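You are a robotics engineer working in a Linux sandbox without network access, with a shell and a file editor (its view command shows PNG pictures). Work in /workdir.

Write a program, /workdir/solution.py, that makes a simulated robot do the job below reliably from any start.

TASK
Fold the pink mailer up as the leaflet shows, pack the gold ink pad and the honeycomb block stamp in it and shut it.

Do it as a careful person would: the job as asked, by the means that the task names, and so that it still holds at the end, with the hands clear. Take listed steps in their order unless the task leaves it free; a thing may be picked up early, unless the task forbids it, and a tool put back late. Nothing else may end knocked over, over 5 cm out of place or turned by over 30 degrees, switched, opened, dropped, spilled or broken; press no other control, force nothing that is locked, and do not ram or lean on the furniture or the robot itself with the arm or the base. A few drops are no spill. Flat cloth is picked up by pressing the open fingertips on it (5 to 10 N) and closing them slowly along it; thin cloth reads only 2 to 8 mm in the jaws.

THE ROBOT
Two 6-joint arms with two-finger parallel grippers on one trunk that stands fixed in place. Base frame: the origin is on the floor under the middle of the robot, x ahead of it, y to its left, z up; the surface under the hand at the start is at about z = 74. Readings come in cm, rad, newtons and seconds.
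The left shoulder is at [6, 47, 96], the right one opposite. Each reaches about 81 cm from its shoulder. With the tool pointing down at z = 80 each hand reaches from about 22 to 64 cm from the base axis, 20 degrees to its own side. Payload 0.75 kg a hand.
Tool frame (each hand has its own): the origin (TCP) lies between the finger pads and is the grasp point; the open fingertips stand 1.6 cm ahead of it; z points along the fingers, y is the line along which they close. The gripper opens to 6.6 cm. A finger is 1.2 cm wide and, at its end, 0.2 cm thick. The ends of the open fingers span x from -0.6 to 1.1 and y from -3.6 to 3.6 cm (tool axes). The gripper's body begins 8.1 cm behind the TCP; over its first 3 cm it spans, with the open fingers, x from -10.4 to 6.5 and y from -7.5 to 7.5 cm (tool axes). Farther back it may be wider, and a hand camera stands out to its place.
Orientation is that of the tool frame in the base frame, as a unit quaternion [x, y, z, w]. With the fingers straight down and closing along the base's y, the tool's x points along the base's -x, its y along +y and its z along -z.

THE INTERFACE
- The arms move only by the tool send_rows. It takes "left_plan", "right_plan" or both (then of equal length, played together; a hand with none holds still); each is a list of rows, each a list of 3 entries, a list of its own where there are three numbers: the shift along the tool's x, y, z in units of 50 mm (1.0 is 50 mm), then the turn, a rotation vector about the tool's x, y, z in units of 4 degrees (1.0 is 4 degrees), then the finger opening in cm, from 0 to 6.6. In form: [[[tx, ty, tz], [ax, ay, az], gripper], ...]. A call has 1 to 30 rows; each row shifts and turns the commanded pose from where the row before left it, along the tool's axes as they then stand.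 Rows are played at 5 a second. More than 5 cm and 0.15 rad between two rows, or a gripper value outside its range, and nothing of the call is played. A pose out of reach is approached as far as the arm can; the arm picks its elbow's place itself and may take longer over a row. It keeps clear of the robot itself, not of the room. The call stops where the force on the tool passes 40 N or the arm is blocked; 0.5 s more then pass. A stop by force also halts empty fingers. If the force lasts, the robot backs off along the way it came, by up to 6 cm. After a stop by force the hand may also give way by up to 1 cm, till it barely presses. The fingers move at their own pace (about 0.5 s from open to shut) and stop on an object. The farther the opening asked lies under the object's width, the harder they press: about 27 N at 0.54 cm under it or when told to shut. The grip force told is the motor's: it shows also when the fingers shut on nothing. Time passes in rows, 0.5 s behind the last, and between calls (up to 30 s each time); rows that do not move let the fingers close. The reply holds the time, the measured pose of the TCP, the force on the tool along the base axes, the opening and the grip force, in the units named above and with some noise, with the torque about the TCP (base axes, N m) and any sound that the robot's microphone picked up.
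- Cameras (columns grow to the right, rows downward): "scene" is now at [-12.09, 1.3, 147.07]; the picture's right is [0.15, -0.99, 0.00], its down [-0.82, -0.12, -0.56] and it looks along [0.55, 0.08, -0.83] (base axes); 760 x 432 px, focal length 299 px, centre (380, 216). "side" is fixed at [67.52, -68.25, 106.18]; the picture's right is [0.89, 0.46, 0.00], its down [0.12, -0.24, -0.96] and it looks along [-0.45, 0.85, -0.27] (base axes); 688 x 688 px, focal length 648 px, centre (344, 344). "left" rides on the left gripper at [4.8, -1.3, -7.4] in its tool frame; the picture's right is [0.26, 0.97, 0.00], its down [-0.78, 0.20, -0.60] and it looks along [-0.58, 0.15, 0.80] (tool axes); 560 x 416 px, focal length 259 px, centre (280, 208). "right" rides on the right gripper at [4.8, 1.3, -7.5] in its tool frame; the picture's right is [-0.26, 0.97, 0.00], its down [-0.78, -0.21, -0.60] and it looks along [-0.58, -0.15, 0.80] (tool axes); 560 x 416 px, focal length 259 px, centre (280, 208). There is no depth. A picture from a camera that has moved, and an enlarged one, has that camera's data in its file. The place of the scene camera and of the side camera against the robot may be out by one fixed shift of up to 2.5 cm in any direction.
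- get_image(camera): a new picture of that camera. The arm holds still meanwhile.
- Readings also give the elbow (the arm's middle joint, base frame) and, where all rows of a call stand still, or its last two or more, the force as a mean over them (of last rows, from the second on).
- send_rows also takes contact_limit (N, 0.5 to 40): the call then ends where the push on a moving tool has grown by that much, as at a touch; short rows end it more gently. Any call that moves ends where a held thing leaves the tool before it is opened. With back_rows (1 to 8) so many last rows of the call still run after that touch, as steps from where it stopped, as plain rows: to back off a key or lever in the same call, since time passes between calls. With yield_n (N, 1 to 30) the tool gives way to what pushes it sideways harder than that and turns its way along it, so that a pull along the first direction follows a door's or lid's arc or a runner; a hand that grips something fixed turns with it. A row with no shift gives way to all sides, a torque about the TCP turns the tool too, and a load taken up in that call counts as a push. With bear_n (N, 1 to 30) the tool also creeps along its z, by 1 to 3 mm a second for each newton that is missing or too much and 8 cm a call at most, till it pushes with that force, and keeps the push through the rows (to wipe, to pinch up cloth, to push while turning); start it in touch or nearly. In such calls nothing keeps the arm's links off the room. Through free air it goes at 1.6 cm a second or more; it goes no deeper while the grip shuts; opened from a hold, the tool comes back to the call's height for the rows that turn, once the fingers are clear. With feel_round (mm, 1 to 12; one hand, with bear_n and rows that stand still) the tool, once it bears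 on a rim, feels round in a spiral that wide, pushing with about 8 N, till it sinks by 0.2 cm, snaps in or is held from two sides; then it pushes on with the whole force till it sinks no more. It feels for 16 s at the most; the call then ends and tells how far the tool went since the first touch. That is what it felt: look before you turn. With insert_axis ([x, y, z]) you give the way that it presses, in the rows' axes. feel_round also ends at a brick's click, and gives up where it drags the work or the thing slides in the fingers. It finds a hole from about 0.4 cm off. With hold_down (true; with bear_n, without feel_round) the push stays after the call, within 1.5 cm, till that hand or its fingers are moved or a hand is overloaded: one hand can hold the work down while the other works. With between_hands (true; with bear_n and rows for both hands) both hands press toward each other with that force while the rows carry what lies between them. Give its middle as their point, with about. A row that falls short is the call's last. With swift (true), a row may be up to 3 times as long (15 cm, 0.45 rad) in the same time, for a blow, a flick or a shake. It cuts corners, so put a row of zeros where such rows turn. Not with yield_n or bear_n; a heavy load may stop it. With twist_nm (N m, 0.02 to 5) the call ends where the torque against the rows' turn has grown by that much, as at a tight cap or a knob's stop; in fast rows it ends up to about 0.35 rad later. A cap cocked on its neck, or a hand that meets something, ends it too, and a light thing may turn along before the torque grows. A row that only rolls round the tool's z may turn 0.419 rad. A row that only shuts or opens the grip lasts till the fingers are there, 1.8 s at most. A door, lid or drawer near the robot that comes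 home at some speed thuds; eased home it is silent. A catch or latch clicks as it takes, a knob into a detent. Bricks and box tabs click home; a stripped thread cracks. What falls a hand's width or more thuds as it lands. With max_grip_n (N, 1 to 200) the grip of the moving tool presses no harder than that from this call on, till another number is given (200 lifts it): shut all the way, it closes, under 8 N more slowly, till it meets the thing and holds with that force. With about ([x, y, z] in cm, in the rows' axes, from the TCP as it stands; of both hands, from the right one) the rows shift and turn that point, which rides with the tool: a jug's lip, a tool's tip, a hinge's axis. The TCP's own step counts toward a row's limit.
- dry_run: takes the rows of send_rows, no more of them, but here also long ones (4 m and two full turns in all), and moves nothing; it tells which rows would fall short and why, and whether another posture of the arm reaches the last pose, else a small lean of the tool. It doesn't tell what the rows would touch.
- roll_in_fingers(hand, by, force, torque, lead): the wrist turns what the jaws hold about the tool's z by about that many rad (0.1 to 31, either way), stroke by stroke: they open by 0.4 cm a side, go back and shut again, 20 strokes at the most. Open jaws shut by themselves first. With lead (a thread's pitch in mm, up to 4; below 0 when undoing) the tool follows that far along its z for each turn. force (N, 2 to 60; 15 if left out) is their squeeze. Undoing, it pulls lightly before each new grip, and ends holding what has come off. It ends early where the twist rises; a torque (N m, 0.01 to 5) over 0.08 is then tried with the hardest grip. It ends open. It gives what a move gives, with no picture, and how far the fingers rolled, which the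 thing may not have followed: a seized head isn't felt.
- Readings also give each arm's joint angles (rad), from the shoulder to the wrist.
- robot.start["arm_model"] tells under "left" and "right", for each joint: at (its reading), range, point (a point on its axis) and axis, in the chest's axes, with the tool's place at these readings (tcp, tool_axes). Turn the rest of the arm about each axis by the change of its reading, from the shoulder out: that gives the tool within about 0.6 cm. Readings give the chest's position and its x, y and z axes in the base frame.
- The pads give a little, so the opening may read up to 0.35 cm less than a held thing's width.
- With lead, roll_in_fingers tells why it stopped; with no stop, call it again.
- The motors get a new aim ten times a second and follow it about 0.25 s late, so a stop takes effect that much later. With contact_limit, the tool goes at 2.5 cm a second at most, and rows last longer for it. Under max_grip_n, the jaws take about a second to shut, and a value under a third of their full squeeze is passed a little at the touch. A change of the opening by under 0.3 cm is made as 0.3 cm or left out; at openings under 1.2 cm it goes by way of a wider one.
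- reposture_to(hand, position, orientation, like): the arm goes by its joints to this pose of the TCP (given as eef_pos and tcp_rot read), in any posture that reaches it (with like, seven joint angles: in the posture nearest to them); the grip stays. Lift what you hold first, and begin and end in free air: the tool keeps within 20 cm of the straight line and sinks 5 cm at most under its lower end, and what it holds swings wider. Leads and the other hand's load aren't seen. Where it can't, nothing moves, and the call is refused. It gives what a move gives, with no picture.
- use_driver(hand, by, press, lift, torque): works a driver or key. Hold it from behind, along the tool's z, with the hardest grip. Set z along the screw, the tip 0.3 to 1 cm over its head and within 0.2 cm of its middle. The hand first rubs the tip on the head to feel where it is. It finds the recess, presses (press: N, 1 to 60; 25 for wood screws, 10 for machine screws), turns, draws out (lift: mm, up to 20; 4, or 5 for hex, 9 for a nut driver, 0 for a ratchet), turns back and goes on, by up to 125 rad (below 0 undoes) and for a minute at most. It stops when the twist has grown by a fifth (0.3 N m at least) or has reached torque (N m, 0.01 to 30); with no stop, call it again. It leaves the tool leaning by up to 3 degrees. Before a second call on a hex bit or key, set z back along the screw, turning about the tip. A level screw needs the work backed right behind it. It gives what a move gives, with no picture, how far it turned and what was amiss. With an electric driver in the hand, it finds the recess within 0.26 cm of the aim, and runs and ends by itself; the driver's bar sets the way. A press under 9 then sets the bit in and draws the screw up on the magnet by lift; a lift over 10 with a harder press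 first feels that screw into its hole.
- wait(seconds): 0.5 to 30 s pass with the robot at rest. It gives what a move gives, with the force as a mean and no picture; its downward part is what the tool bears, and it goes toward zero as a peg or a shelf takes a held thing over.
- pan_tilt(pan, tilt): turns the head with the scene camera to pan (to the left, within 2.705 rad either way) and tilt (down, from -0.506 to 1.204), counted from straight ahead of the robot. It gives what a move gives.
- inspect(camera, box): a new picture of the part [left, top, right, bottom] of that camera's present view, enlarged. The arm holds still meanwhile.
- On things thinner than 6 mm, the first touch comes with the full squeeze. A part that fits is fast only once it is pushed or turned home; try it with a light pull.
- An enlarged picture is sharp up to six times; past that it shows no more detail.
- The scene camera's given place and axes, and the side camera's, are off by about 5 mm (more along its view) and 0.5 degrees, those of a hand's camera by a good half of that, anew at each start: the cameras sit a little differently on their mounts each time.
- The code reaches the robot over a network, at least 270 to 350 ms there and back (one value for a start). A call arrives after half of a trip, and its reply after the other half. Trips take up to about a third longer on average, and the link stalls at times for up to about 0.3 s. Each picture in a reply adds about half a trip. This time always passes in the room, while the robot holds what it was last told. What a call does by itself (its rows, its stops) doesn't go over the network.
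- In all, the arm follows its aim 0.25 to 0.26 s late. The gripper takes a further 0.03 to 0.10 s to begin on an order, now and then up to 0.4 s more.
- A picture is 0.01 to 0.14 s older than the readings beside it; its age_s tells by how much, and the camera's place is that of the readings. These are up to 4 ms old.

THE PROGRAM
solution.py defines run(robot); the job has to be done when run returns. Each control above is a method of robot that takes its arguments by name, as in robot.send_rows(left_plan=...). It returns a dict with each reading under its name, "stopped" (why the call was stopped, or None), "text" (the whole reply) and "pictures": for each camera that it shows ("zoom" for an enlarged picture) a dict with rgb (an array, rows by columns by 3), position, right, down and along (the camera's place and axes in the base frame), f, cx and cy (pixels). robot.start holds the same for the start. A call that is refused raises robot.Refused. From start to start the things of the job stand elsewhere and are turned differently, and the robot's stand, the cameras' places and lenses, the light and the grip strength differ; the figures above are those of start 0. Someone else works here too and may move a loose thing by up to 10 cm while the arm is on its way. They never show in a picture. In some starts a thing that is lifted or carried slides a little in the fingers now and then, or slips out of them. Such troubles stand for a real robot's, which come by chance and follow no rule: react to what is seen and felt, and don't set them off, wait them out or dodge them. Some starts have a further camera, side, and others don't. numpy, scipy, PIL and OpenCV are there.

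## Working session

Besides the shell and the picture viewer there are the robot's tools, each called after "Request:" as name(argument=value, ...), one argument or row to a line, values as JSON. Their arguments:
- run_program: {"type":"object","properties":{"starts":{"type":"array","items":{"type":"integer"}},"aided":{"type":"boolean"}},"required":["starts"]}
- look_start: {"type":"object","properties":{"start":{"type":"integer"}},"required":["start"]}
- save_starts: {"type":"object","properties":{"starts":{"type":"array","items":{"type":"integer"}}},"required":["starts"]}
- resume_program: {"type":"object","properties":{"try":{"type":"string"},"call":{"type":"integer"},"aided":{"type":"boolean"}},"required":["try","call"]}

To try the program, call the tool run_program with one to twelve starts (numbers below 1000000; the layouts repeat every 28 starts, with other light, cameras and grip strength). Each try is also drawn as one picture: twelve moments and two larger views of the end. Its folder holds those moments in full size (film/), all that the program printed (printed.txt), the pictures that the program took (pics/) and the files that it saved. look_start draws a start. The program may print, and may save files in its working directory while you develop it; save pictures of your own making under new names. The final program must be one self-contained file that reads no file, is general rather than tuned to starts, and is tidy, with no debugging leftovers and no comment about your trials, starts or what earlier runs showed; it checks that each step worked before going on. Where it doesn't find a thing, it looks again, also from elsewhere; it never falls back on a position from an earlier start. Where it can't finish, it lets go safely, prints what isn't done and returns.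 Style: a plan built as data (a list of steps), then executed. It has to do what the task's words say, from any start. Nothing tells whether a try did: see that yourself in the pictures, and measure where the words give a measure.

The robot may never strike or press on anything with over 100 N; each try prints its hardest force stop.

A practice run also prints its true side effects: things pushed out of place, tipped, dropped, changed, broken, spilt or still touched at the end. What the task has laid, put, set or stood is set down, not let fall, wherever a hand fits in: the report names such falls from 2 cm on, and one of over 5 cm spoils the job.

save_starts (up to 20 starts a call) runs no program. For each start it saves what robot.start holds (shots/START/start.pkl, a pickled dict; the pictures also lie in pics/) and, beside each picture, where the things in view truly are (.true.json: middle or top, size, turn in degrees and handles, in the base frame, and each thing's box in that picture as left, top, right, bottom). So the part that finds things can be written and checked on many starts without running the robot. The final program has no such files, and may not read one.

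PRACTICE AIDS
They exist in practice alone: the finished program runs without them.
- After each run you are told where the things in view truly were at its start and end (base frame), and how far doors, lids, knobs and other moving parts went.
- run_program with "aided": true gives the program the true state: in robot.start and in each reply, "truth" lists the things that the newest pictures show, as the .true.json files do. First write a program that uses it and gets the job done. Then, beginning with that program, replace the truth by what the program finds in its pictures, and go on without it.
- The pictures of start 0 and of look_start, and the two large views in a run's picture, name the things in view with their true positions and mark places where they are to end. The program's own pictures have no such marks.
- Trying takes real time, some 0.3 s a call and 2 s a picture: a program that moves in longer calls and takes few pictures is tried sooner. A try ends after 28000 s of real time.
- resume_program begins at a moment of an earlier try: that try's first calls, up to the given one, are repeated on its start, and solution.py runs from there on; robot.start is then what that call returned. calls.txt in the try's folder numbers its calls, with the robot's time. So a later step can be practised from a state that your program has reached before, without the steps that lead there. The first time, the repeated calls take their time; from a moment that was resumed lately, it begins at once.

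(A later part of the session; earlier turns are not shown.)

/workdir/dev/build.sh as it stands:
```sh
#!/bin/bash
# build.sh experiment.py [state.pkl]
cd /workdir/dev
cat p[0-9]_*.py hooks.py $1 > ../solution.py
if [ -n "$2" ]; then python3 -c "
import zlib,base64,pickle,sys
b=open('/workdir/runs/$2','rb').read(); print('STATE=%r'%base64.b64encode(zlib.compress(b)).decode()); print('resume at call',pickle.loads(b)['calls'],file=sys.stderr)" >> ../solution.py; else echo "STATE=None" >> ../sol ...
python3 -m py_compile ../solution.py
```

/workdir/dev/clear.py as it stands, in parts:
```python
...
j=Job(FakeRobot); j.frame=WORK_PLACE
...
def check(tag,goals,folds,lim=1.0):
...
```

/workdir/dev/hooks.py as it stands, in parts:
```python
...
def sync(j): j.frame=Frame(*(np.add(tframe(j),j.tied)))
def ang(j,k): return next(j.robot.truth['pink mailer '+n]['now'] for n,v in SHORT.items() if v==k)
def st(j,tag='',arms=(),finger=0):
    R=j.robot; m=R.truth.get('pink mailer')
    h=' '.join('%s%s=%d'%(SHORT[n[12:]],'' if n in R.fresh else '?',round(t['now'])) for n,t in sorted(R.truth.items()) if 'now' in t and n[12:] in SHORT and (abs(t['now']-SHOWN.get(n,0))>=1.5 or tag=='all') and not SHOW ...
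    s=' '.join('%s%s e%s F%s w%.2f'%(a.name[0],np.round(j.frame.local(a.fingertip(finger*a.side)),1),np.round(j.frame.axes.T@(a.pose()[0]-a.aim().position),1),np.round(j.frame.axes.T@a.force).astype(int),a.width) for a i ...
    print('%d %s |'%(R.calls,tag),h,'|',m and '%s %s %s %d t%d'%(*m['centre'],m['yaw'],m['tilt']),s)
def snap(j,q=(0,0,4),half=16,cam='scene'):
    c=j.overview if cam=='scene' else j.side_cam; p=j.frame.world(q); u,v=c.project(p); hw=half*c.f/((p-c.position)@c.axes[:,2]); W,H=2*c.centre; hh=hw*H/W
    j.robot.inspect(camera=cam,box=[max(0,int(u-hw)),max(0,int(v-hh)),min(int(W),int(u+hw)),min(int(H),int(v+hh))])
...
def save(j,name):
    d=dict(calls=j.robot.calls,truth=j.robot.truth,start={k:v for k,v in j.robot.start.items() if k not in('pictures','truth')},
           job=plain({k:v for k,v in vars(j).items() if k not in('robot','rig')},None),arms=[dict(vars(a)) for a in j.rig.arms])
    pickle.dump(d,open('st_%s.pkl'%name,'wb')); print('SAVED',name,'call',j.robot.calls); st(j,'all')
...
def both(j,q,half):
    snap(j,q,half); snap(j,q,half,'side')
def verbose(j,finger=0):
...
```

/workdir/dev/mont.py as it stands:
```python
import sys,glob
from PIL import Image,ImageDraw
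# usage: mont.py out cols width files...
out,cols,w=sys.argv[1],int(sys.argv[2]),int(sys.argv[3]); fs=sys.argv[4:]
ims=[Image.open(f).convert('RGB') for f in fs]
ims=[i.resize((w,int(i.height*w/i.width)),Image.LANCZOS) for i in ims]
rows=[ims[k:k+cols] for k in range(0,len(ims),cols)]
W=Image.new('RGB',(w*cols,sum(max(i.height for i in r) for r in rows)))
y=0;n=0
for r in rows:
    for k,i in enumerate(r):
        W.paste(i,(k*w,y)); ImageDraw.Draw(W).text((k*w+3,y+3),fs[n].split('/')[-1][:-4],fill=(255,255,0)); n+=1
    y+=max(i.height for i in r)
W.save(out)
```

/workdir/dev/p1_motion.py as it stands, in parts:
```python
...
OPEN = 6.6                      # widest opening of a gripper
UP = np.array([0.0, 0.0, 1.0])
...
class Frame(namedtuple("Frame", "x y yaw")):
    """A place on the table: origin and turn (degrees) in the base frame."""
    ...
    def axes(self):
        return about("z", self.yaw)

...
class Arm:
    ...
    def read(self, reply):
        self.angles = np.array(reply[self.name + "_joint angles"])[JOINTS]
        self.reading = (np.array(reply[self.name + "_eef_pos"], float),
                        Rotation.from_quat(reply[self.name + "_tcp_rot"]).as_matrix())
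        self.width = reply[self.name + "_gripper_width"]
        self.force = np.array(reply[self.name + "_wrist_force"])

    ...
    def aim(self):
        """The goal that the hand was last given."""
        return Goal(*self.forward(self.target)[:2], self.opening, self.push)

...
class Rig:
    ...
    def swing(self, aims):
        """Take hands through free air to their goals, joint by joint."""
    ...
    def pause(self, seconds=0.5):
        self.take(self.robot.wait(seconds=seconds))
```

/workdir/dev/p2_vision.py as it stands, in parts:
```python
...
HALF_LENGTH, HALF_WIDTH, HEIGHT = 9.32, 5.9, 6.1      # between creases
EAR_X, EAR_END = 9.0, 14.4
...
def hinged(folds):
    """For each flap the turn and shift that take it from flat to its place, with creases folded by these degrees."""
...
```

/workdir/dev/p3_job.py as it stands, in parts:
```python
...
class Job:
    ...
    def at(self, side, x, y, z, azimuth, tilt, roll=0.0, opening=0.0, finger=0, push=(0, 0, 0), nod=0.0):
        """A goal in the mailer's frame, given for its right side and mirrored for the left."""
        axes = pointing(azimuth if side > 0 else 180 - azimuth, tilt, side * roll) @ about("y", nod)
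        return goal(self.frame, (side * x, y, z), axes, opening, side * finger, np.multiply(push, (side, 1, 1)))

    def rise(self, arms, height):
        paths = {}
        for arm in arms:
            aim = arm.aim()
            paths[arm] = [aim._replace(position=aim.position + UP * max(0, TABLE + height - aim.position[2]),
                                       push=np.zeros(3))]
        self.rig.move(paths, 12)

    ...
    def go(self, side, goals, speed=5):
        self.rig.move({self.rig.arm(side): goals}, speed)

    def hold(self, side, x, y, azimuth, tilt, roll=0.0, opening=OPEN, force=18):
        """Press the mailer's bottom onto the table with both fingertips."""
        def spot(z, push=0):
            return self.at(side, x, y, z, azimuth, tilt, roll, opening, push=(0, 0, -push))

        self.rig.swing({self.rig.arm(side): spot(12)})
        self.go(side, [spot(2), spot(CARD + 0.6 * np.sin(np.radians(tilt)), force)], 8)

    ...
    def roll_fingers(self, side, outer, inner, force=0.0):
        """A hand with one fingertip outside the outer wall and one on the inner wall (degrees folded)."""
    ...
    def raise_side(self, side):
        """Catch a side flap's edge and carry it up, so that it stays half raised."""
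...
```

Request:
resume_program(
  try="009_start3",
  call=69,
  aided=true,
)

```text
start 3: the program ran to its end; ended at 311 s after 96 calls; force stops 1, the hardest at 40 N; side effects: parcel is still touched; parcel front is still touched; picture: runs/032_start3/film.png
truly, at the start (base frame, cm): pink mailer middle [29.5, 0.7, 74.1], turned -120.0 degrees; gold ink pad middle [39.5, 32.0, 74.9], turned 152.0 degrees; pink mailer inside top [29.8, 0.5, 74.3], turned -120.0 degrees; honeycomb block stamp middle [36.8, -35.5, 74.9], turned -96.0 degrees; pink mailer right lid wing middle [39.8, -17.2, 74.1], turned to 0.0 degrees (shut 90.0, open 0.0); pink mailer right back ear middle [31.4, -13.8, 74.1], turned to 0.0 degrees (shut 90.0, open 0.0); pink mailer lid middle [44.9, -8.1, 74.1], turned to -0.0 degrees (shut 90.0, open 0.0); pink mailer left front ear middle [27.6, 15.2, 74.1], turned to -0.0 degrees (shut 90.0, open 0.0); pink mailer left outer wall middle [35.6, 11.5, 74.1], turned to -0.0 degrees (shut 90.0, open 0.0); pink mailer left wall top middle [37.3, 14.4, 74.1], turned to 0.0 degrees (shut 90.0, open 0.0); pink mailer back wall middle [37.3, -3.7, 74.1], turned to -0.0 degrees (shut 90.0, open 0.0); pink mailer left inner wall middle [39.0, 17.3, 74.1], turned to 0.0 degrees (shut 90.0, open 0.0); pink mailer tuck flap middle [52.2, -12.3, 74.1], turned to -0.0 degrees (shut 90.0, open 0.0); pink mailer right outer wall middle [23.3, -10.1, 74.1], turned to -0.0 degrees (shut 90.0, open 0.0); pink mailer right wall top middle [21.7, -13.0, 74.1], turned to 0.0 degrees (shut 90.0, open 0.0); pink mailer right inner wall middle [20.0, -15.9, 74.1], turned to 0.0 degrees (shut 90.0, open 0.0)
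truly, at the end (base frame, cm): pink mailer middle [41.2, -0.6, 74.1], turned -90.0 degrees; gold ink pad middle [39.5, 32.0, 74.9], turned 152.0 degrees; pink mailer inside top [41.6, -0.6, 74.3], turned -90.0 degrees; honeycomb block stamp middle [36.8, -35.5, 74.9], turned -96.0 degrees; pink mailer right front ear middle [36.9, -11.5, 77.1], turned to -41.7 degrees (shut 90.0, open 0.0); pink mailer front wall middle [37.9, -0.6, 75.7], turned to 149.8 degrees (shut 90.0, open 0.0); pink mailer right outer wall middle [41.2, -13.0, 74.2], turned to 0.8 degrees (shut 90.0, open 0.0); pink mailer back wall middle [49.5, -0.6, 76.0], turned to 38.0 degrees (shut 90.0, open 0.0); pink mailer right wall top middle [41.2, -16.4, 74.2], turned to 0.9 degrees (shut 90.0, open 0.0); pink mailer right back ear middle [48.5, -11.8, 77.1], turned to 33.7 degrees (shut 90.0, open 0.0); pink mailer right inner wall middle [41.2, -19.7, 74.3], turned to -0.1 degrees (shut 90.0, open 0.0); pink mailer left front ear middle [37.0, 10.4, 77.2], turned to -42.9 degrees (shut 90.0, open 0.0); pink mailer left outer wall middle [41.2, 11.8, 74.1], turned to 0.0 degrees (shut 90.0, open 0.0); pink mailer left back ear middle [49.4, 11.0, 75.9], turned to -0.0 degrees (shut 90.0, open 0.0); pink mailer left wall top middle [41.2, 15.2, 74.1], turned to -0.0 degrees (shut 90.0, open 0.0); pink mailer lid middle [56.5, -0.6, 81.4], turned to -0.6 degrees (shut 90.0, open 0.0)
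truly, parts that move: pink mailer right lid wing turns from 90 (shut) to 0 (open) degrees: 0 at the start, -23.2 to 1.1 on the way, -5.7 at the end; pink mailer right back ear turns from 90 (shut) to 0 (open) degrees: 0 at the start, 0 to 80.9 on the way, 33.7 at the end; pink mailer lid turns from 90 (shut) to 0 (open) degrees: -0 at the start, -0.7 to -0 on the way, -0.6 at the end; pink mailer left front ear turns from 90 (shut) to 0 (open) degrees: -0 at the start, -43.9 to 0.2 on the way, -42.9 at the end; pink mailer left outer wall turns from 90 (shut) to 0 (open) degrees: -0 at the start, -0 to 0.5 on the way, 0 at the end; pink mailer left wall top turns from 90 (shut) to 0 (open) degrees: 0 at the start, 0 to 0 on the way, -0 at the end; pink mailer back wall turns from 90 (shut) to 0 (open) degrees: -0 at the start, -0 to 102.1 on the way, 38 at the end; pink mailer left inner wall turns from 90 (shut) to 0 (open) degrees: 0 at the start, 0 to 0 on the way, 0 at the end
Rbe=44 | 37.2 0.1 74.2 -87 t0 r[8.2 0.8 2.4] e[ 0.4 -1.7 -1.5] F[-4  6 -6] w0.00
121 crease_back_wall |  | 37.2 0.1 74.1 -87 t0 r[ 8.5 -0.1  0.8] e[ 0.6 -1.2 -1.2] F[2 2 8] w0.00
123 crease_back_wall | Rbe=33 | 37.2 0.1 74.2 -87 t0 r[17.1  7.7  4.4] e[ 0.1 -0.2 -0.3] F[-3  7 -5] w0.00
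125 rise |  | 36.8 0.6 74.2 -88 t0 l[-6.8 -9.3 12.7] e[ 0.2  0.2 -0.3] F[ 1  0 -5] w2.98 r[17.1  7.8 12.8] e[ 0.1 -0.  -0.3] F[-1  0 -5] w0.00
SAVED back call 127
127 all | B?=40 F?=0 Lbe=0 Lfe=0 Lin=0 Lwing=0 Lout=0 Ltop=0 lid?=-1 Rbe=33 Rfe=0 Rin=0 Rwing?=-6 Rout=0 Rtop=0 tuck?=0 | 36.8 0.6 74.2 -88 t0 
131 hold |  | 36.8 0.6 74.1 -88 t0 l[-0.1 -2.9  0.5] e[-0.1 -0.4  0.1] F[-3 -1 29] w6.41
133 drag | B=38 | 40.3 -1.1 74.1 -88 t0 l[1.6 0.7 0.4] e[ 0.7 -0.9  0.1] F[ -8 -10  14] w6.55
135 rise |  | 40.5 -0.8 74.1 -89 t0 l[-0.4 -2.4  9.5] e[-0.3  0.2 -0.9] F[ 1  0 -4] w6.58
139 hold |  | 40.5 -0.8 74.1 -89 t0 l[-1.5  2.2  0.4] e[-0.5 -0.1 -0. ] F[-11  -7  25] w6.48
143 pry |  | 40.5 -0.8 74.1 -89 t0 r[12.6 -8.5  0.5] e[-0.2  0.1  0.4] F[ 4 -3  2] w5.02
145 pry |  | 40.5 -0.8 74.1 -89 t0 r[11.9 -8.4  0.2] e[1.  0.2 0.2] F[14 -8 12] w5.14
147 pry | Rfe=4 | 40.6 -0.8 74.1 -89 t0 r[11.9 -8.4  0.6] e[ 0.9  0.2 -0.6] F[ 5  0 -5] w5.11
149 pry | Rfe=39 | 40.6 -0.8 74.1 -89 t0 r[10.7 -8.5  3.7] e[ 1.3  0.1 -0.4] F[11 -5  0] w5.16
151 pry | Rfe=15 | 40.6 -0.8 74.1 -89 t0 r[14.  -8.5  4. ] e[ 0.   0.1 -0.1] F[-5  5 -3] w5.02
155 lift_wall | Rfe=30 | 40.6 -0.8 74.1 -89 t0 r[ 9.4 -9.9  1.9] e[-0.   0.4  0.2] F[ 4 -3  3] w4.54
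157 lift_wall | F=2 Rfe=40 | 40.6 -0.8 74.1 -89 t0 r[ 7.6 -9.7  1.6] e[ 1.   0.6 -0.1] F[18 -9 14] w4.54
159 lift_wall | F=97 Rfe=19 | 40.9 -0.7 74.1 -90 t0 r[ 8.1 -3.   4.8] e[-0.1  0.5  0.2] F[  7 -12   4] w4.61
161 lift_wall | F=49 Rfe=35 | 40.9 -0.7 74.1 -90 t0 r[ 5.7 -9.3  4.2] e[0.  0.3 0.2] F[ 6 -4  3] w4.54
163 lift_wall | F=86 Rfe=2 | 40.9 -0.7 74.1 -90 t0 r[ 7.  -5.6  4.7] e[-0.3 -0.1  0. ] F[ 0 -4  0] w1.66
  [165] stopped in row 14 (right hand): the force on the tool passed its limit at 40 N (the readings are from after the stop); the commanded pose is now the measured one
165 crease_front_wall | F=150 Lfe=-44 Rfe=-42 | 41.2 -0.6 74.1 -90 t0 r[7.6 0.  2.7] e[0. 0. 0.] F[1 1 4] w3.00
FAILED stopped in row 14 (right hand): the force on the tool passed its limit at 40 N (the readings are from after the stop); the commanded pose is now the measured one [('experiment', 868), ('crease_front_wall', 708), ('go', 637), ('move', 853), ('move', 230), ('play', 204)]
```

```bash
cd /workdir/runs; cut -c1-200 032_start3/printed.txt | sed -n 7,22p; cd ..; ls runs/032_start3/film | tr '\n' ' '
```

```text
89 lift_wall | Rbe=31 | 26.8 0.9 74.1 -95 t0 r[ 9.5 10.5  2.1] e[0.  0.2 0.4] F[ 5 -4  2] w4.49
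91 lift_wall | Rbe=45 | 26.8 0.9 74.1 -95 t0 r[ 7.5 10.8  1.7] e[ 0.8  0.5 -0. ] F[17 -8 11] w4.54
93 lift_wall | B=82 Rbe=25 Rwing=-5 | 26.8 1.0 74.1 -95 t0 r[9.2 4.4 4.4] e[ 1.   0.9 -0.3] F[ 4  9 -1] w4.56
95 lift_wall | B=40 Rbe=34 Rwing=1 | 26.8 1.0 74.1 -95 t0 r[ 6.1 10.4  3.9] e[ 0.5  0.8 -0.1] F[ 8 -2  2] w4.51
97 lift_wall | B=82 Rbe=4 Rwing=-23 | 26.8 0.9 74.2 -95 t0 r[8.  6.  4.4] e[ 0.7  0.5 -0.3] F[ 1  5 -5] w1.68
99 experiment | B=100 Rwing=-7 | 26.7 0.7 74.1 -96 t0 r[8.1 4.4 4.3] e[ 0.4  0.4 -0.3] F[-4  9 -5] w1.68
101 leave_wall | B=44 Rbe=9 Rwing=-5 | 26.7 0.7 74.1 -96 t0 r[15.6  9.1  4.2] e[-0.  -0.1 -0. ] F[-2  4 -5] w4.49
103 drag | B=38 | 36.1 -1.2 74.1 -91 t0 l[0.8 6.  0.5] e[ 1.  -0.6  0.2] F[ -6 -11  16] w6.58
105 rise |  | 36.5 -0.8 74.1 -91 t0 r[15.5 -2.6 10.7] e[ 0.2 -0.1 -0.3] F[ 1  1 -4] w4.49 l[-0.7 -3.   9.6] e[-0.4  0.8 -0.8] F[ 0  1 -3] w6.58
SAVED slid call 105
105 all | B=38 F=1 Lbe=0 Lfe=0 Lin?=0 Lwing?=0 Lout=0 Ltop=0 lid=-1 Rbe=8 Rfe=0 Rin=0 Rwing?=-5 Rout=0 Rtop=0 tuck?=0 | 36.5 -0.8 74.1 -91 t0 
109 hold |  | 36.5 -0.8 74.2 -91 t0 l[-7.  -9.4  1.1] e[0.  0.1 0.4] F[-4 -6 32] w3.02
113 crease_back_wall | Rbe=14 | 37.1 0.0 74.2 -87 t0 r[ 9.6 12.2  2.5] e[1.3 1.6 0.5] F[ 8 -3  4] w0.00
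115 crease_back_wall | B=68 F=5 Rbe=49 | 37.1 0.1 74.7 -87 t5 r[8.6 7.7 5.1] e[0.8 0.2 0.2] F[ 6 -3  2] w0.00
117 crease_back_wall | B=41 F=0 Rbe=81 | 37.2 0.1 74.2 -87 t0 r[7.7 3.4 4.2] e[-0.1 -1.4 -0.8] F[-3  6 -4] w0.00
119 crease_back_wall | Rbe=44 | 37.2 0.1 74.2 -87 t0 r[8.2 0.8 2.4] e[ 0.4 -1.7 -1.5] F[-4  6 -6] w0.00
00_154s.png 01_162s.png 02_173s.png 03_192s.png 04_203s.png 05_215s.png 06_228s.png 07_244s.png 08_259s.png 09_289s.png 10_307s.png 11_311s.png 
```

```bash
cd /workdir/dev
cat > x6.py <<'E'
def ear_press(j,s,back,front,x,lift=0,force=0,eb=75,ef=75):
    pl=hinged({'back':back,'front':front,('back ear',1):eb,('front ear',1):ef}); r=np.interp(x,(3,5.4),(5.65,4.35))
    b=pl['back ear',1][0]@[EAR_X+x,HALF_WIDTH+r,.15]+pl['back ear',1][1]; f=pl['front ear',1][0]@[EAR_X+x,-HALF_WIDTH-r,.15]+pl['front ear',1][1]
    m=(b+f)/2
    return j.at(s,m[0]-2.2,m[1],m[2]+.58+lift,180,74,0,min(OPEN,b[1]-f[1]-.3),push=(0,0,-force))
def experiment(j):
    R=j.rig.right; L=j.rig.left; verbose(j,-1); st(j,'all')
    j.rig.swing({R:j.at(1,6,-10,12,180,30)}); j.go(1,[j.at(1,6,-10,4.5,180,30),j.at(1,6,-6,4.8,180,30,push=(0,2,0)),j.at(1,6,-10,4.5,180,30),j.at(1,6,-10,12,180,30),j.at(1,18,-10,13,180,40)],6)
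    j.rig.swing({R:j.at(1,19,11,13,190,52)}); j.go(1,[j.at(1,16,11.5,4,190,52),j.at(1,7.8,10.5,3.5,190,52),j.at(1,7.8,6.2,4.5,198,52,push=(0,-4,0)),j.at(1,7.8,10.5,3.5,190,52),j.at(1,16,11.5,4,190,52),j.at(1,20,11,14,190,52)],6)
    sync(j)
    g=j.roll_fingers(1,35,20); X=j.frame.axes[:,0]
    j.rig.swing({R:g._replace(position=g.position+4.5*X+5*UP)})
    j.go(1,[g._replace(position=g.position+3*X),g],6)
    j.go(1,[j.roll_fingers(1,*a) for a in ((45,25),(60,35),(72,45),(78,60),(80,72))],4)
    j.rise([L],14); B,F=ang(j,'B'),ang(j,'F'); sync(j)
    g=ear_press(j,-1,B,F,5.0,6); j.rig.swing({L:g._replace(position=g.position-3*X+2*UP)}); j.finger=0
    j.go(-1,[g,ear_press(j,-1,B,F,5.0,1)],6); j.go(-1,[ear_press(j,-1,B,F,5.0,0,4)],2); both(j,(-4,0,4),16)
    for t in (.33,.66,1): j.go(-1,[ear_press(j,-1,B+t*(93-B),F+t*(93-F),4.9,0,5+7*t)],2)
    both(j,(0,0,4),16); save(j,'pressed'); j.finger=-1
    for a in ((82,90),(83,110),(84,130),(86,150),(88,170),(90,180)):
        g=j.roll_fingers(1,*a); j.go(1,[g._replace(push=-UP*np.interp(a[1],(60,110,180),(0,5,5)))],3)
    j.go(1,[R.aim()._replace(opening=0)],3); j.rig.pause(1); st(j,'p',[R],-1); snap(j,(8,0,4),12)
    j.go(1,[R.aim()._replace(opening=3)],3); j.rise([R,L],12); st(j,'all');  snap(j,(0,0,4),16)
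E
cat > c2.py <<'E'
exec(open('clear.py').read()); exec(open('x6.py').read())
j.frame=Frame(40.4,-.1,-93)
for a,l in ((66,6),(66,0),(93,0)): check(str(a),{-1:ear_press(j,-1,a,a,4.9,l)},{'back':a,'front':a,('back ear',-1):75,('front ear',-1):75},.7)
for g in (j.at(1,19,11,13,190,52),j.at(1,16,11.5,4,190,52),j.at(1,7.8,10.5,3.5,190,52),j.at(1,6,-10,4.5,180,30)): check('n',{1:g},{'back':60,'front':68,('back ear',1):75,('front ear',1):75,('outer',1):35,('top',1):18},.7)
E
python3 c2.py; ./build.sh x6.py 023_start3/st_raised.pkl
```

```text
66 | L q=[  27   36  108  100   63 -142]
66 | L q=[  27   45  105  103   64 -150], f-1/front earL THRU, f+1/back earL THRU
93 | L q=[  27   48  104  104   65 -152], f-1/front earL THRU, f+1/back earL THRU
n | R q=[  13   36   87   59   66 -115]
n | R q=[  16   49   83   64   60 -121]
n | R q=[  25   53   74   66   55 -114], f-1/wingR -0.1, f+1/back 0.7, f+1/lid 0.7, f+1/wingR THRU, rail/wingR 0.1, rail/innerR THRU
n | R q=[ 53  27 112  48  22 -77], f-1/front 0.6resume at call 237
```

```bash
cd /workdir/dev; python3 - <<'E'
s=open('x6.py').read()
s=s.replace("[j.at(1,16,11.5,4,190,52),j.at(1,7.8,10.5,3.5,190,52),j.at(1,7.8,6.2,4.5,198,52,push=(0,-4,0)),j.at(1,7.8,10.5,3.5,190,52),j.at(1,16,11.5,4,190,52),j.at(1,20,11,14,190,52)]","[j.at(1,16,12.5,4,190,45),j.at(1,7.5,12,4,190,45),j.at(1,7.5,6.2,4.5,215,45,push=(0,-4,0)),j.at(1,7.5,12,4,190,45),j.at(1,16,12.5,4,190,45),j.at(1,20,12,14,190,52)]")
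open('x6.py','w').write(s)
E
cat > c2.py <<'E'
exec(open('clear.py').read()); exec(open('x6.py').read())
j.frame=Frame(40.4,-.1,-93)
for g,b in ((j.at(1,7.5,12,4,190,45),60),(j.at(1,7.5,9,4.2,202,45),70),(j.at(1,7.5,6.2,4.5,215,45),92)): check('n',{1:g},{'back':b,'front':68,('back ear',1):75,('front ear',1):75,('outer',1):35,('top',1):18},.7)
E
python3 c2.py; ./build.sh x6.py 023_start3/st_raised.pkl
```

```text
n | R q=[  26   54   68   54   55 -102], f-1/wingR 0.3, f+1/wingR THRU, rail/wingR THRU
n | R q=[  27   55   66   51   64 -108], f+1/back 0.3, f+1/lid 0.1, f+1/back earR 0.6, f+1/wingR THRU, rail/wingR THRU, rail/innerR 0.6, dummy/tuck 0.6, wrist/wingR 0.3
n | R q=[  28   56   61   47   73 -113], f-1/back 0.1, f-1/lid 0.5, f+1/back -0.1, f+1/lid -0.1, f+1/back earR 0.3, f+1/wingR -0.0, rail/wingR 0.5, rail/innerR 0.5, dummy/tuck 0.2resume at call 237
```

```bash
cd /workdir/dev; python3 - <<'E'
s=open('x6.py').read()
a=s.index("    j.rig.swing({R:j.at(1,6,-10,12"); b=s.index("    sync(j)\n    g=j.roll")
s=s[:a]+'''    j.hold(-1,-0.5,0,180,18,180,3); sync(j)
    j.rig.swing({R:j.at(1,7,-10,12,180,30)}); j.go(1,[j.at(1,7,-10,4.5,180,30),j.at(1,7,-6,4.8,180,30,push=(0,2,0)),j.at(1,7,-10,4.5,180,30),j.at(1,7,-10,12,180,30),j.at(1,18,-10,13,180,40)],6)
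    j.rig.swing({R:j.at(1,19,11,13,180,52)}); j.go(1,[j.at(1,16,11.5,2.5,180,52),j.at(1,8.2,11,2.2,180,52),j.at(1,7.6,6.2,4,198,52,push=(0,-4,0)),j.at(1,8.2,11,2.5,180,52),j.at(1,16,11.5,4,180,52),j.at(1,20,11,14,180,52)],6)
    a=L.aim(); j.rise([L],4); j.hold(-1,3,-2,180,18,180,2); sync(j); j.raise_side(1)
'''+s[b:]
open('x6.py','w').write(s)
E
./build.sh x6.py 023_start3/st_ears.pkl
```

```text
resume at call 217
```

Request:
resume_program(
  try="023_start3",
  call=217,
  aided=true,
)

```text
start 3: the program ran to its end; ended at 518 s after 83 calls; force stops 0; side effects: parcel right side is still touched; parcel right inner is still touched; picture: runs/033_start3/film.png
truly, at the start (base frame, cm): pink mailer middle [29.5, 0.7, 74.1], turned -120.0 degrees; gold ink pad middle [39.5, 32.0, 74.9], turned 152.0 degrees; pink mailer inside top [29.8, 0.5, 74.3], turned -120.0 degrees; honeycomb block stamp middle [36.8, -35.5, 74.9], turned -96.0 degrees; pink mailer right lid wing middle [39.8, -17.2, 74.1], turned to 0.0 degrees (shut 90.0, open 0.0); pink mailer right back ear middle [31.4, -13.8, 74.1], turned to 0.0 degrees (shut 90.0, open 0.0); pink mailer lid middle [44.9, -8.1, 74.1], turned to -0.0 degrees (shut 90.0, open 0.0); pink mailer left front ear middle [27.6, 15.2, 74.1], turned to -0.0 degrees (shut 90.0, open 0.0); pink mailer left outer wall middle [35.6, 11.5, 74.1], turned to -0.0 degrees (shut 90.0, open 0.0); pink mailer left wall top middle [37.3, 14.4, 74.1], turned to 0.0 degrees (shut 90.0, open 0.0); pink mailer back wall middle [37.3, -3.7, 74.1], turned to -0.0 degrees (shut 90.0, open 0.0); pink mailer left inner wall middle [39.0, 17.3, 74.1], turned to 0.0 degrees (shut 90.0, open 0.0); pink mailer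 tuck flap middle [52.2, -12.3, 74.1], turned to -0.0 degrees (shut 90.0, open 0.0); pink mailer right outer wall middle [23.3, -10.1, 74.1], turned to -0.0 degrees (shut 90.0, open 0.0); pink mailer right wall top middle [21.7, -13.0, 74.1], turned to 0.0 degrees (shut 90.0, open 0.0); pink mailer right inner wall middle [20.0, -15.9, 74.1], turned to 0.0 degrees (shut 90.0, open 0.0)
truly, at the end (base frame, cm): pink mailer middle [39.3, -1.2, 78.3], turned -92.0 degrees; gold ink pad middle [39.5, 32.0, 74.9], turned 152.0 degrees; pink mailer inside top [39.7, -1.2, 78.4], turned -92.0 degrees; honeycomb block stamp middle [36.8, -35.5, 74.9], turned -96.0 degrees; pink mailer right wall top middle [39.6, -9.2, 86.1], turned to 85.9 degrees (shut 90.0, open 0.0); pink mailer right inner wall middle [39.5, -7.1, 83.6], turned to 49.9 degrees (shut 90.0, open 0.0); pink mailer right outer wall middle [39.3, -9.9, 83.1], turned to 87.3 degrees (shut 90.0, open 0.0); pink mailer right front ear middle [35.9, -9.3, 83.3], turned to 89.2 degrees (shut 90.0, open 0.0); pink mailer right back ear middle [42.7, -9.7, 82.7], turned to 89.2 degrees (shut 90.0, open 0.0); pink mailer left front ear middle [36.1, 9.6, 79.7], turned to 59.9 degrees (shut 90.0, open 0.0); pink mailer left back ear middle [43.7, 9.3, 78.9], turned to 57.8 degrees (shut 90.0, open 0.0); pink mailer left lid wing middle [47.4, 10.9, 87.3], turned to 0.0 degrees (shut 90.0, open 0.0); pink mailer left outer wall middle [39.6, 11.0, 76.0], turned to 2.1 degrees (shut 90.0, open 0.0); pink mailer right lid wing middle [46.7, -9.6, 91.3], turned to 0.8 degrees (shut 90.0, open 0.0); pink mailer front wall middle [33.5, -0.4, 81.8], turned to 86.7 degrees (shut 90.0, open 0.0); pink mailer left wall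 top middle [39.8, 14.3, 75.5], turned to 0.7 degrees (shut 90.0, open 0.0)
truly, parts that move: pink mailer right lid wing turns from 90 (shut) to 0 (open) degrees: 0 at the start, -5.4 to 0.9 on the way, 0.8 at the end; pink mailer right back ear turns from 90 (shut) to 0 (open) degrees: 0 at the start, 0 to 141.3 on the way, 89.2 at the end; pink mailer lid turns from 90 (shut) to 0 (open) degrees: -0 at the start, -0.2 to 0.9 on the way, 0.8 at the end; pink mailer left front ear turns from 90 (shut) to 0 (open) degrees: -0 at the start, -13.4 to 148.2 on the way, 59.9 at the end; pink mailer left outer wall turns from 90 (shut) to 0 (open) degrees: -0 at the start, -0 to 2.1 on the way, 2.1 at the end; pink mailer left wall top turns from 90 (shut) to 0 (open) degrees: 0 at the start, -0.1 to 0.7 on the way, 0.7 at the end; pink mailer back wall turns from 90 (shut) to 0 (open) degrees: -0 at the start, -0 to 63 on the way, 61.5 at the end; pink mailer left inner wall turns from 90 (shut) to 0 (open) degrees: 0 at the start, 0 to 0 on the way, -0 at the end
1 -94 t0 r[19.9 -0.4 14.8] e[-0.1 -0.4 -0.2] F[-5  7 -2] w5.02
257 experiment | Rin=14 Rout=27 Rtop=36 | 40.3 0.0 74.1 -94 t0 r[17.2 -0.1  7.7] e[-0.3 -0.1  0.3] F[ 8 -7  5] w6.58
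259 experiment | F=73 Rbe=94 Rfe=93 Rout=90 | 40.3 0.0 74.1 -94 t0 r[6.5 0.  9.1] e[-0.4  0.   0.3] F[ 5 -4  4] w5.40
261 rise | Rin=12 | 40.2 0.3 74.1 -93 t0 l[-2.9 -2.9 11.6] e[ 0.   0.1 -0.8] F[ 1  0 -5] w1.99
267 experiment |  | 40.2 0.3 74.1 -93 t0 l[-7.7  0.5  8. ] e[ 0.4 -0.1  0.2] F[-3 -4  3] w6.10
269 experiment |  | 40.2 0.3 74.1 -93 t0 l[-7.6  0.5  7.2] e[ 0.5 -0.1  0.4] F[-4 -5 12] w6.07
273 experiment |  | 40.2 0.3 74.1 -93 t0 l[-7.6  0.3  6.9] e[ 0.4 -0.1  0.5] F[-2  0 16] w4.56
275 experiment |  | 40.2 0.3 74.1 -93 t0 l[-7.7  0.3  6.4] e[0.4 0.1 0.6] F[-3  0 19] w2.83
277 experiment | Lbe=72 Rbe=90 Rfe=90 | 40.2 0.3 74.2 -93 t0 l[-7.8  0.3  5.9] e[0.3 0.2 0.8] F[-4 -5 28] w1.27
SAVED pressed call 279
279 all | B?=62 F?=73 Lbe=72 Lfe=76 Lin=0 Lwing=0 Lout=0 Ltop=0 lid?=1 Rbe=90 Rfe=90 Rin=12 Rwing=1 Rout=90 Rtop=36 tuck?=0 | 40.2 0.3 74.2 -93 t0 
281 experiment | Rin=14 Rtop=56 | 40.2 0.3 74.1 -93 t0 r[6.1 0.1 7.7] e[-0.3  0.1  0.2] F[ 5 -2  5] w4.78
283 experiment | F=85 Rout=84 Rtop=92 | 40.2 0.3 74.1 -93 t0 r[6.4 0.  5.9] e[-0.   0.  -0.2] F[ 5 -2  4] w4.20
285 experiment | Rfe=96 Rin=29 Rout=89 Rtop=87 | 40.2 0.3 74.1 -93 t0 r[6.2 0.  5.2] e[-0.4  0.   0.2] F[2 0 7] w3.65
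287 experiment | Rfe=90 Rin=42 Rtop=99 | 40.2 0.3 74.1 -93 t0 r[ 6.7 -0.1  4.1] e[-0.4 -0.1  0.1] F[ 3 -1  6] w2.93
289 experiment | Rin=60 | 40.2 0.3 74.1 -93 t0 r[ 7.5 -0.2  3.4] e[-0.3 -0.2  0.1] F[ 4 -3  6] w1.94
291 experiment |  | 40.2 0.3 74.1 -93 t0 r[ 7.5 -0.2  3.3] e[-0.6 -0.2  0.2] F[ 3 -3  6] w1.87
  [293] left_mean force: [-4.05, 5.8, 27.0] / right_mean force: [-4.19, -4.53, 7.14]
293 experiment |  | 40.2 0.3 74.1 -93 t0 r[ 7.5 -0.2  3.4] e[-0.5 -0.2  0.3] F[ 4 -4  7] w1.85
294 p |  | 40.2 0.3 74.1 -93 t0 r[ 7.6 -0.2  3.3] e[-0.5 -0.2  0.3] F[ 5 -4  7] w1.82
  [297] left_mean force: [-4.48, 5.69, 27.22] / right_mean force: [-1.81, -2.09, 5.76]
297 experiment | Lbe=70 Rin=56 | 40.2 0.3 74.1 -93 t0 r[ 7.  -0.2  3.1] e[-0.4 -0.2  0. ] F[ 0 -1  4] w3.05
299 rise | Lbe=58 Lfe=60 Lout=2 Rin=50 Rout=87 Rtop=86 | 39.3 -1.2 78.3 -92 t12 r[ 7.3 -0.6  9.8] e[-0.2 -0.6 -0.7] F[-1 -1 -4] w2.93 l[-7.8  0.5 10.9] e[ 0.3 -0.3 -0.7] F[ 3  5 -5] w1.54
299 all | B?=62 F=87 Lbe=58 Lfe=60 Lin?=0 Lwing=0 Lout=2 Ltop=1 lid?=1 Rbe=89 Rfe=89 Rin=50 Rwing=1 Rout=87 Rtop=86 tuck?=0 | 39.3 -1.2 78.3 -92 t12
```

```bash
cd /workdir; ls runs/033_start3/pics/*.png; f=($(ls runs/033_start3/pics/*.png)); python3 dev/mont.py dev/m1.png 2 600 ${f[2]} ${f[3]} ${f[4]} ${f[5]}; cut -c1-170 runs/033_start3/printed.txt | sed -n 2,12p
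```

```text
runs/033_start3/pics/315_zoom.png
runs/033_start3/pics/316_zoom.png
runs/033_start3/pics/324_zoom.png
runs/033_start3/pics/325_zoom.png
runs/033_start3/pics/341_zoom.png
runs/033_start3/pics/346_zoom.png
221 hold |  | 40.4 0.0 74.1 -93 t0 l[ 0.4 -2.1  0.5] e[-0.1 -0.6  0. ] F[-1  1 27] w2.95
227 experiment | F=79 | 40.4 -0.1 74.1 -93 t0 r[ 17.9 -10.2  13. ] e[-0.1 -0.2  0. ] F[-5  3 -2] w0.00
233 experiment | B=62 Rwing=1 | 40.3 -0.1 74.1 -93 t0 r[19.9 10.6 13.3] e[-0.1 -0.4 -0.7] F[-3  7 -3] w0.00
235 rise |  | 40.2 0.1 74.1 -94 t0 l[ 0.2 -2.4  0.8] e[-0.2 -0.9 -1.7] F[ 0  1 -5] w3.00
239 hold |  | 40.2 0.1 74.1 -94 t0 l[-3.3 -3.5  0.4] e[-0.2 -0.5 -0.1] F[-6 -6 28] w1.99
243 raise_side |  | 40.3 0.1 74.1 -94 t0 r[22.4 -0.2  0.1] e[-0.5 -0.2  0.4] F[ 5 -5  2] w5.02
245 raise_side |  | 40.3 0.1 74.1 -94 t0 r[22. -0. -0.] e[0.9 0.1 0.2] F[ 15 -10  11] w5.14
247 raise_side |  | 40.3 0.1 74.1 -94 t0 r[22.  -0.   0.2] e[ 0.9  0.  -0.7] F[ 5  0 -5] w5.09
249 raise_side | Rin=14 Rout=27 Rtop=32 | 40.3 0.1 74.1 -94 t0 r[16.7  0.1  8.1] e[ 0.1  0.1 -0.4] F[ 2  0 -4] w5.04
251 raise_side | F=75 Rbe=84 Rfe=86 Rin=12 Rout=79 Rtop=31 | 40.3 0.0 74.1 -94 t0 r[ 7.9  0.  10.7] e[0.1 0.  0.2] F[ 7 -5  2] w5.02
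253 raise_side | Rbe=73 Rfe=77 Rin=3 Rout=37 Rtop=14 | 40.3 0.0 74.1 -94 t0 r[19.9 -0.4 14.8] e[-0.1 -0.4 -0.2] F[-5  7 -2] w5.02
```

View /workdir/dev/m1.png

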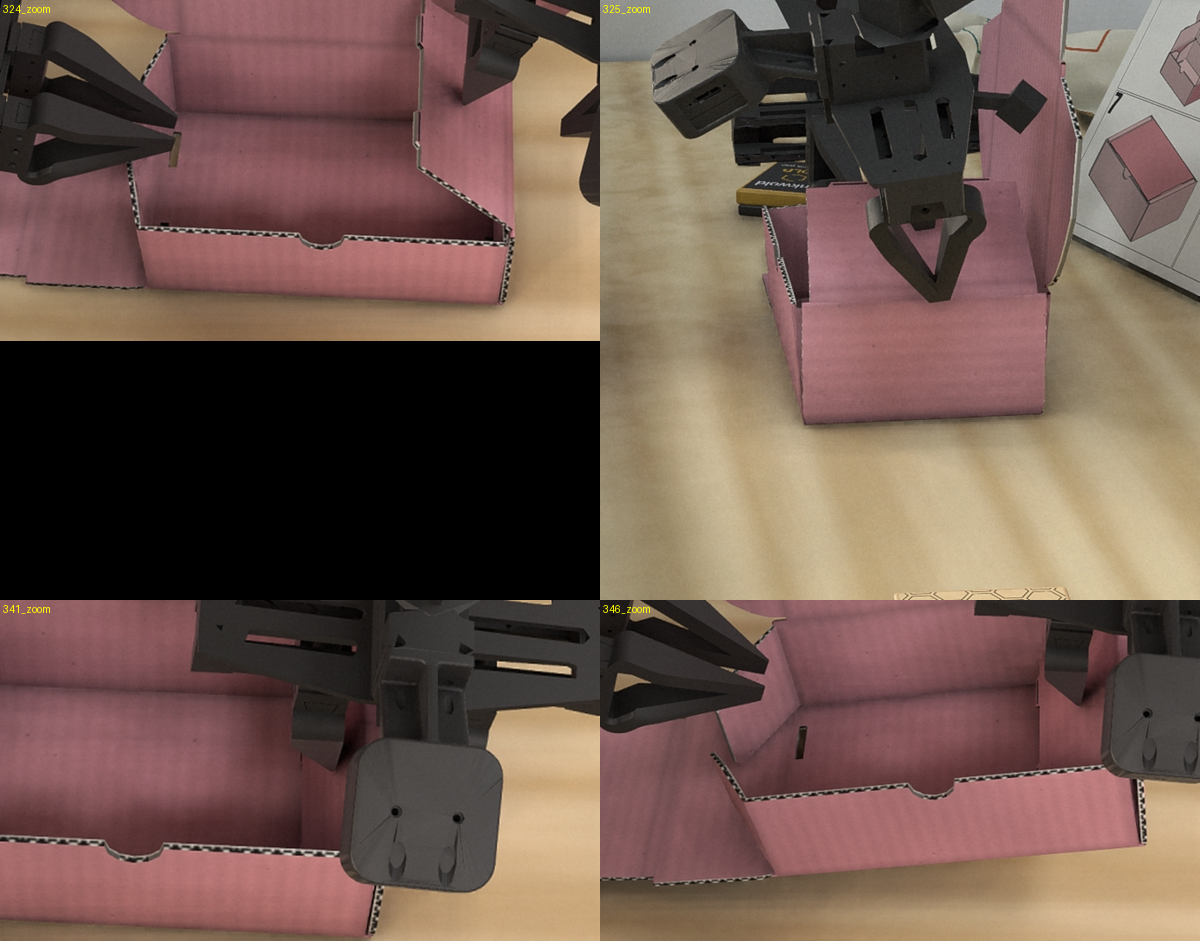

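```bash
cd /workdir/dev
cat > x7.py <<'E'
def experiment(j):
    R=j.rig.right; L=j.rig.left; verbose(j,-1)
    def f(x,z,t,o,push=(0,0,0)): return j.at(1,x,0,z,180,t,-90,o,-1,push,nod=8)
    for a in ((82,90),(83,110),(85,130)): j.go(1,[j.roll_fingers(1,*a)],3)
    j.go(1,[f(6.6,3.9,0,3.1)],3); j.go(1,[f(7.2,3.6,-6,2.3)],3); j.go(1,[f(7.6,3.55,-6,1.6)],3)
    j.go(1,[f(7.9,3.8,2,1.0)],3); j.go(1,[f(8.4,3.9,8,0.3)],3); j.rig.pause(1); st(j,'p',[R],-1)
    j.go(1,[f(8.8,3.6,0,0,(0,0,-5))],3); j.rig.pause(1); st(j,'p',[R],-1); snap(j,(8,0,4),12)
    j.go(1,[f(7.9,3.6,0,2.2)],3); j.go(1,[f(6.5,3.9,0,5)],3);  st(j,'all');  snap(j,(0,0,4),16)
E
./build.sh x7.py 033_start3/st_pressed.pkl
```

```text
resume at call 279
```

Request:
resume_program(
  try="033_start3",
  call=279,
  aided=true,
)

```text
start 3: the program ran to its end; ended at 522 s after 26 calls; force stops 0; side effects: parcel right inner is still touched; parcel left front ear is still touched; parcel left back ear is still touched; picture: runs/034_start3/film.png
truly, at the start (base frame, cm): pink mailer middle [29.5, 0.7, 74.1], turned -120.0 degrees; gold ink pad middle [39.5, 32.0, 74.9], turned 152.0 degrees; pink mailer inside top [29.8, 0.5, 74.3], turned -120.0 degrees; honeycomb block stamp middle [36.8, -35.5, 74.9], turned -96.0 degrees; pink mailer right lid wing middle [39.8, -17.2, 74.1], turned to 0.0 degrees (shut 90.0, open 0.0); pink mailer right back ear middle [31.4, -13.8, 74.1], turned to 0.0 degrees (shut 90.0, open 0.0); pink mailer lid middle [44.9, -8.1, 74.1], turned to -0.0 degrees (shut 90.0, open 0.0); pink mailer left front ear middle [27.6, 15.2, 74.1], turned to -0.0 degrees (shut 90.0, open 0.0); pink mailer left outer wall middle [35.6, 11.5, 74.1], turned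 to -0.0 degrees (shut 90.0, open 0.0); pink mailer left wall top middle [37.3, 14.4, 74.1], turned to 0.0 degrees (shut 90.0, open 0.0); pink mailer back wall middle [37.3, -3.7, 74.1], turned to -0.0 degrees (shut 90.0, open 0.0); pink mailer left inner wall middle [39.0, 17.3, 74.1], turned to 0.0 degrees (shut 90.0, open 0.0); pink mailer tuck flap middle [52.2, -12.3, 74.1], turned to -0.0 degrees (shut 90.0, open 0.0); pink mailer right outer wall middle [23.3, -10.1, 74.1], turned to -0.0 degrees (shut 90.0, open 0.0); pink mailer right wall top middle [21.7, -13.0, 74.1], turned to 0.0 degrees (shut 90.0, open 0.0); pink mailer right inner wall middle [20.0, -15.9, 74.1], turned to 0.0 degrees (shut 90.0, open 0.0)
truly, at the end (base frame, cm): pink mailer middle [40.3, 0.3, 74.1], turned -93.0 degrees; gold ink pad middle [39.5, 32.0, 74.9], turned 152.0 degrees; pink mailer inside top [40.7, 0.3, 74.3], turned -93.0 degrees; honeycomb block stamp middle [36.8, -35.5, 74.9], turned -96.0 degrees; pink mailer right wall top middle [39.8, -9.0, 80.4], turned to 70.1 degrees (shut 90.0, open 0.0); pink mailer right outer wall middle [39.8, -9.2, 77.2], turned to 87.4 degrees (shut 90.0, open 0.0); pink mailer right inner wall middle [39.9, -7.0, 78.0], turned to 79.3 degrees (shut 90.0, open 0.0); pink mailer right front ear middle [36.3, -8.5, 77.2], turned to 89.2 degrees (shut 90.0, open 0.0); pink mailer right back ear middle [43.2, -8.9, 77.2], turned to 89.3 degrees (shut 90.0, open 0.0); pink mailer left back ear middle [44.4, 9.9, 77.2], turned to 70.1 degrees (shut 90.0, open 0.0); pink mailer left front ear middle [37.3, 10.1, 77.2], turned to 74.8 degrees (shut 90.0, open 0.0); pink mailer left outer wall middle [41.0, 12.7, 74.2], turned to 0.1 degrees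 (shut 90.0, open 0.0); pink mailer left lid wing middle [47.3, 10.4, 86.1], turned to 0.0 degrees (shut 90.0, open 0.0); pink mailer left wall top middle [41.2, 16.0, 74.2], turned to -0.0 degrees (shut 90.0, open 0.0); pink mailer right lid wing middle [46.1, -10.5, 86.1], turned to 0.8 degrees (shut 90.0, open 0.0); pink mailer front wall middle [34.2, 0.6, 77.2], turned to 86.0 degrees (shut 90.0, open 0.0)
truly, parts that move: pink mailer right lid wing turns from 90 (shut) to 0 (open) degrees: 0 at the start, -5.4 to 0.9 on the way, 0.8 at the end; pink mailer right back ear turns from 90 (shut) to 0 (open) degrees: 0 at the start, 0 to 95.2 on the way, 89.3 at the end; pink mailer lid turns from 90 (shut) to 0 (open) degrees: -0 at the start, -0.2 to 0.9 on the way, 0.8 at the end; pink mailer left front ear turns from 90 (shut) to 0 (open) degrees: -0 at the start, -0 to 76.9 on the way, 74.8 at the end; pink mailer left outer wall turns from 90 (shut) to 0 (open) degrees: -0 at the start, -0 to 0.1 on the way, 0.1 at the end; pink mailer left wall top turns from 90 (shut) to 0 (open) degrees: 0 at the start, 0 to 0 on the way, -0 at the end; pink mailer back wall turns from 90 (shut) to 0 (open) degrees: -0 at the start, -0 to 61.6 on the way, 61.5 at the end; pink mailer left inner wall turns from 90 (shut) to 0 (open) degrees: 0 at the start, 0 to 0 on the way, -0 at the end
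281 experiment | B?=62 F?=73 Lbe=72 Lfe=76 Rbe=90 Rfe=90 Rin=13 Rout=90 Rtop=54 | 40.2 0.3 74.1 -93 t0 r[6.  0.  7.8] e[-0.5  0.   0.3] F[ 6 -4  4] w4.68
283 experiment | F=85 Rtop=72 | 40.2 0.3 74.1 -93 t0 r[5.7 0.1 6.8] e[-0.7  0.1  0.6] F[ 4 -2  5] w4.37
285 experiment | Rtop=95 | 40.2 0.3 74.1 -93 t0 r[6.  0.2 5.4] e[-0.5  0.1  0.5] F[ 6 -4  5] w3.72
287 experiment | Rin=34 Rtop=97 | 40.2 0.3 74.1 -93 t0 r[6.2 0.1 4.3] e[-0.3  0.1  0.4] F[ 6 -2  3] w3.14
289 experiment | Rin=48 | 40.2 0.3 74.1 -93 t0 r[7.1 0.2 4. ] e[-0.1  0.1  0.4] F[ 9 -6  5] w2.40
291 experiment | Rin=61 | 40.3 0.3 74.1 -93 t0 r[7.7 0.3 4.1] e[0.1 0.3 0.6] F[11 -6 10] w1.75
293 experiment | Rin=63 | 40.3 0.3 74.1 -93 t0 r[7.7 0.3 4.4] e[0.1 0.3 0.6] F[0 1 9] w1.51
295 experiment | Rin=97 Rtop=74 | 40.3 0.3 74.1 -93 t0 r[8.2 0.3 4.4] e[0.2 0.2 0.5] F[1 0 8] w1.15
296 p |  | 40.3 0.3 74.1 -93 t0 r[8.2 0.3 4.5] e[0.2 0.3 0.5] F[ 4 -3  6] w1.10
298 experiment | Rin=99 | 40.3 0.3 74.1 -93 t0 r[8.2 0.3 4.3] e[-0.1  0.3  0.7] F[11 -6 15] w1.10
299 p | Rtop=72 | 40.3 0.3 74.1 -93 t0 r[8.2 0.3 4.3] e[-0.1  0.3  0.7] F[10 -6 15] w1.10
302 experiment | Rin=84 Rout=89 Rtop=78 | 40.3 0.3 74.1 -93 t0 r[7.5 0.  3.5] e[-0.4  0.  -0.1] F[-8  4 -2] w2.18
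304 experiment | Rin=79 Rtop=70 | 40.3 0.3 74.1 -93 t0 r[ 6.6 -0.3  3.2] e[ 0.1 -0.3 -0.6] F[-2  0 -5] w4.99
304 all | B?=62 F=86 Lbe=70 Lfe=75 Lin?=0 Lwing=0 Lout=0 Ltop=0 lid?=1 Rbe=89 Rfe=89 Rin=79 Rwing=1 Rout=87 Rtop=70 tuck?=0 | 40.3 0.3 74.1 -93 t0
```

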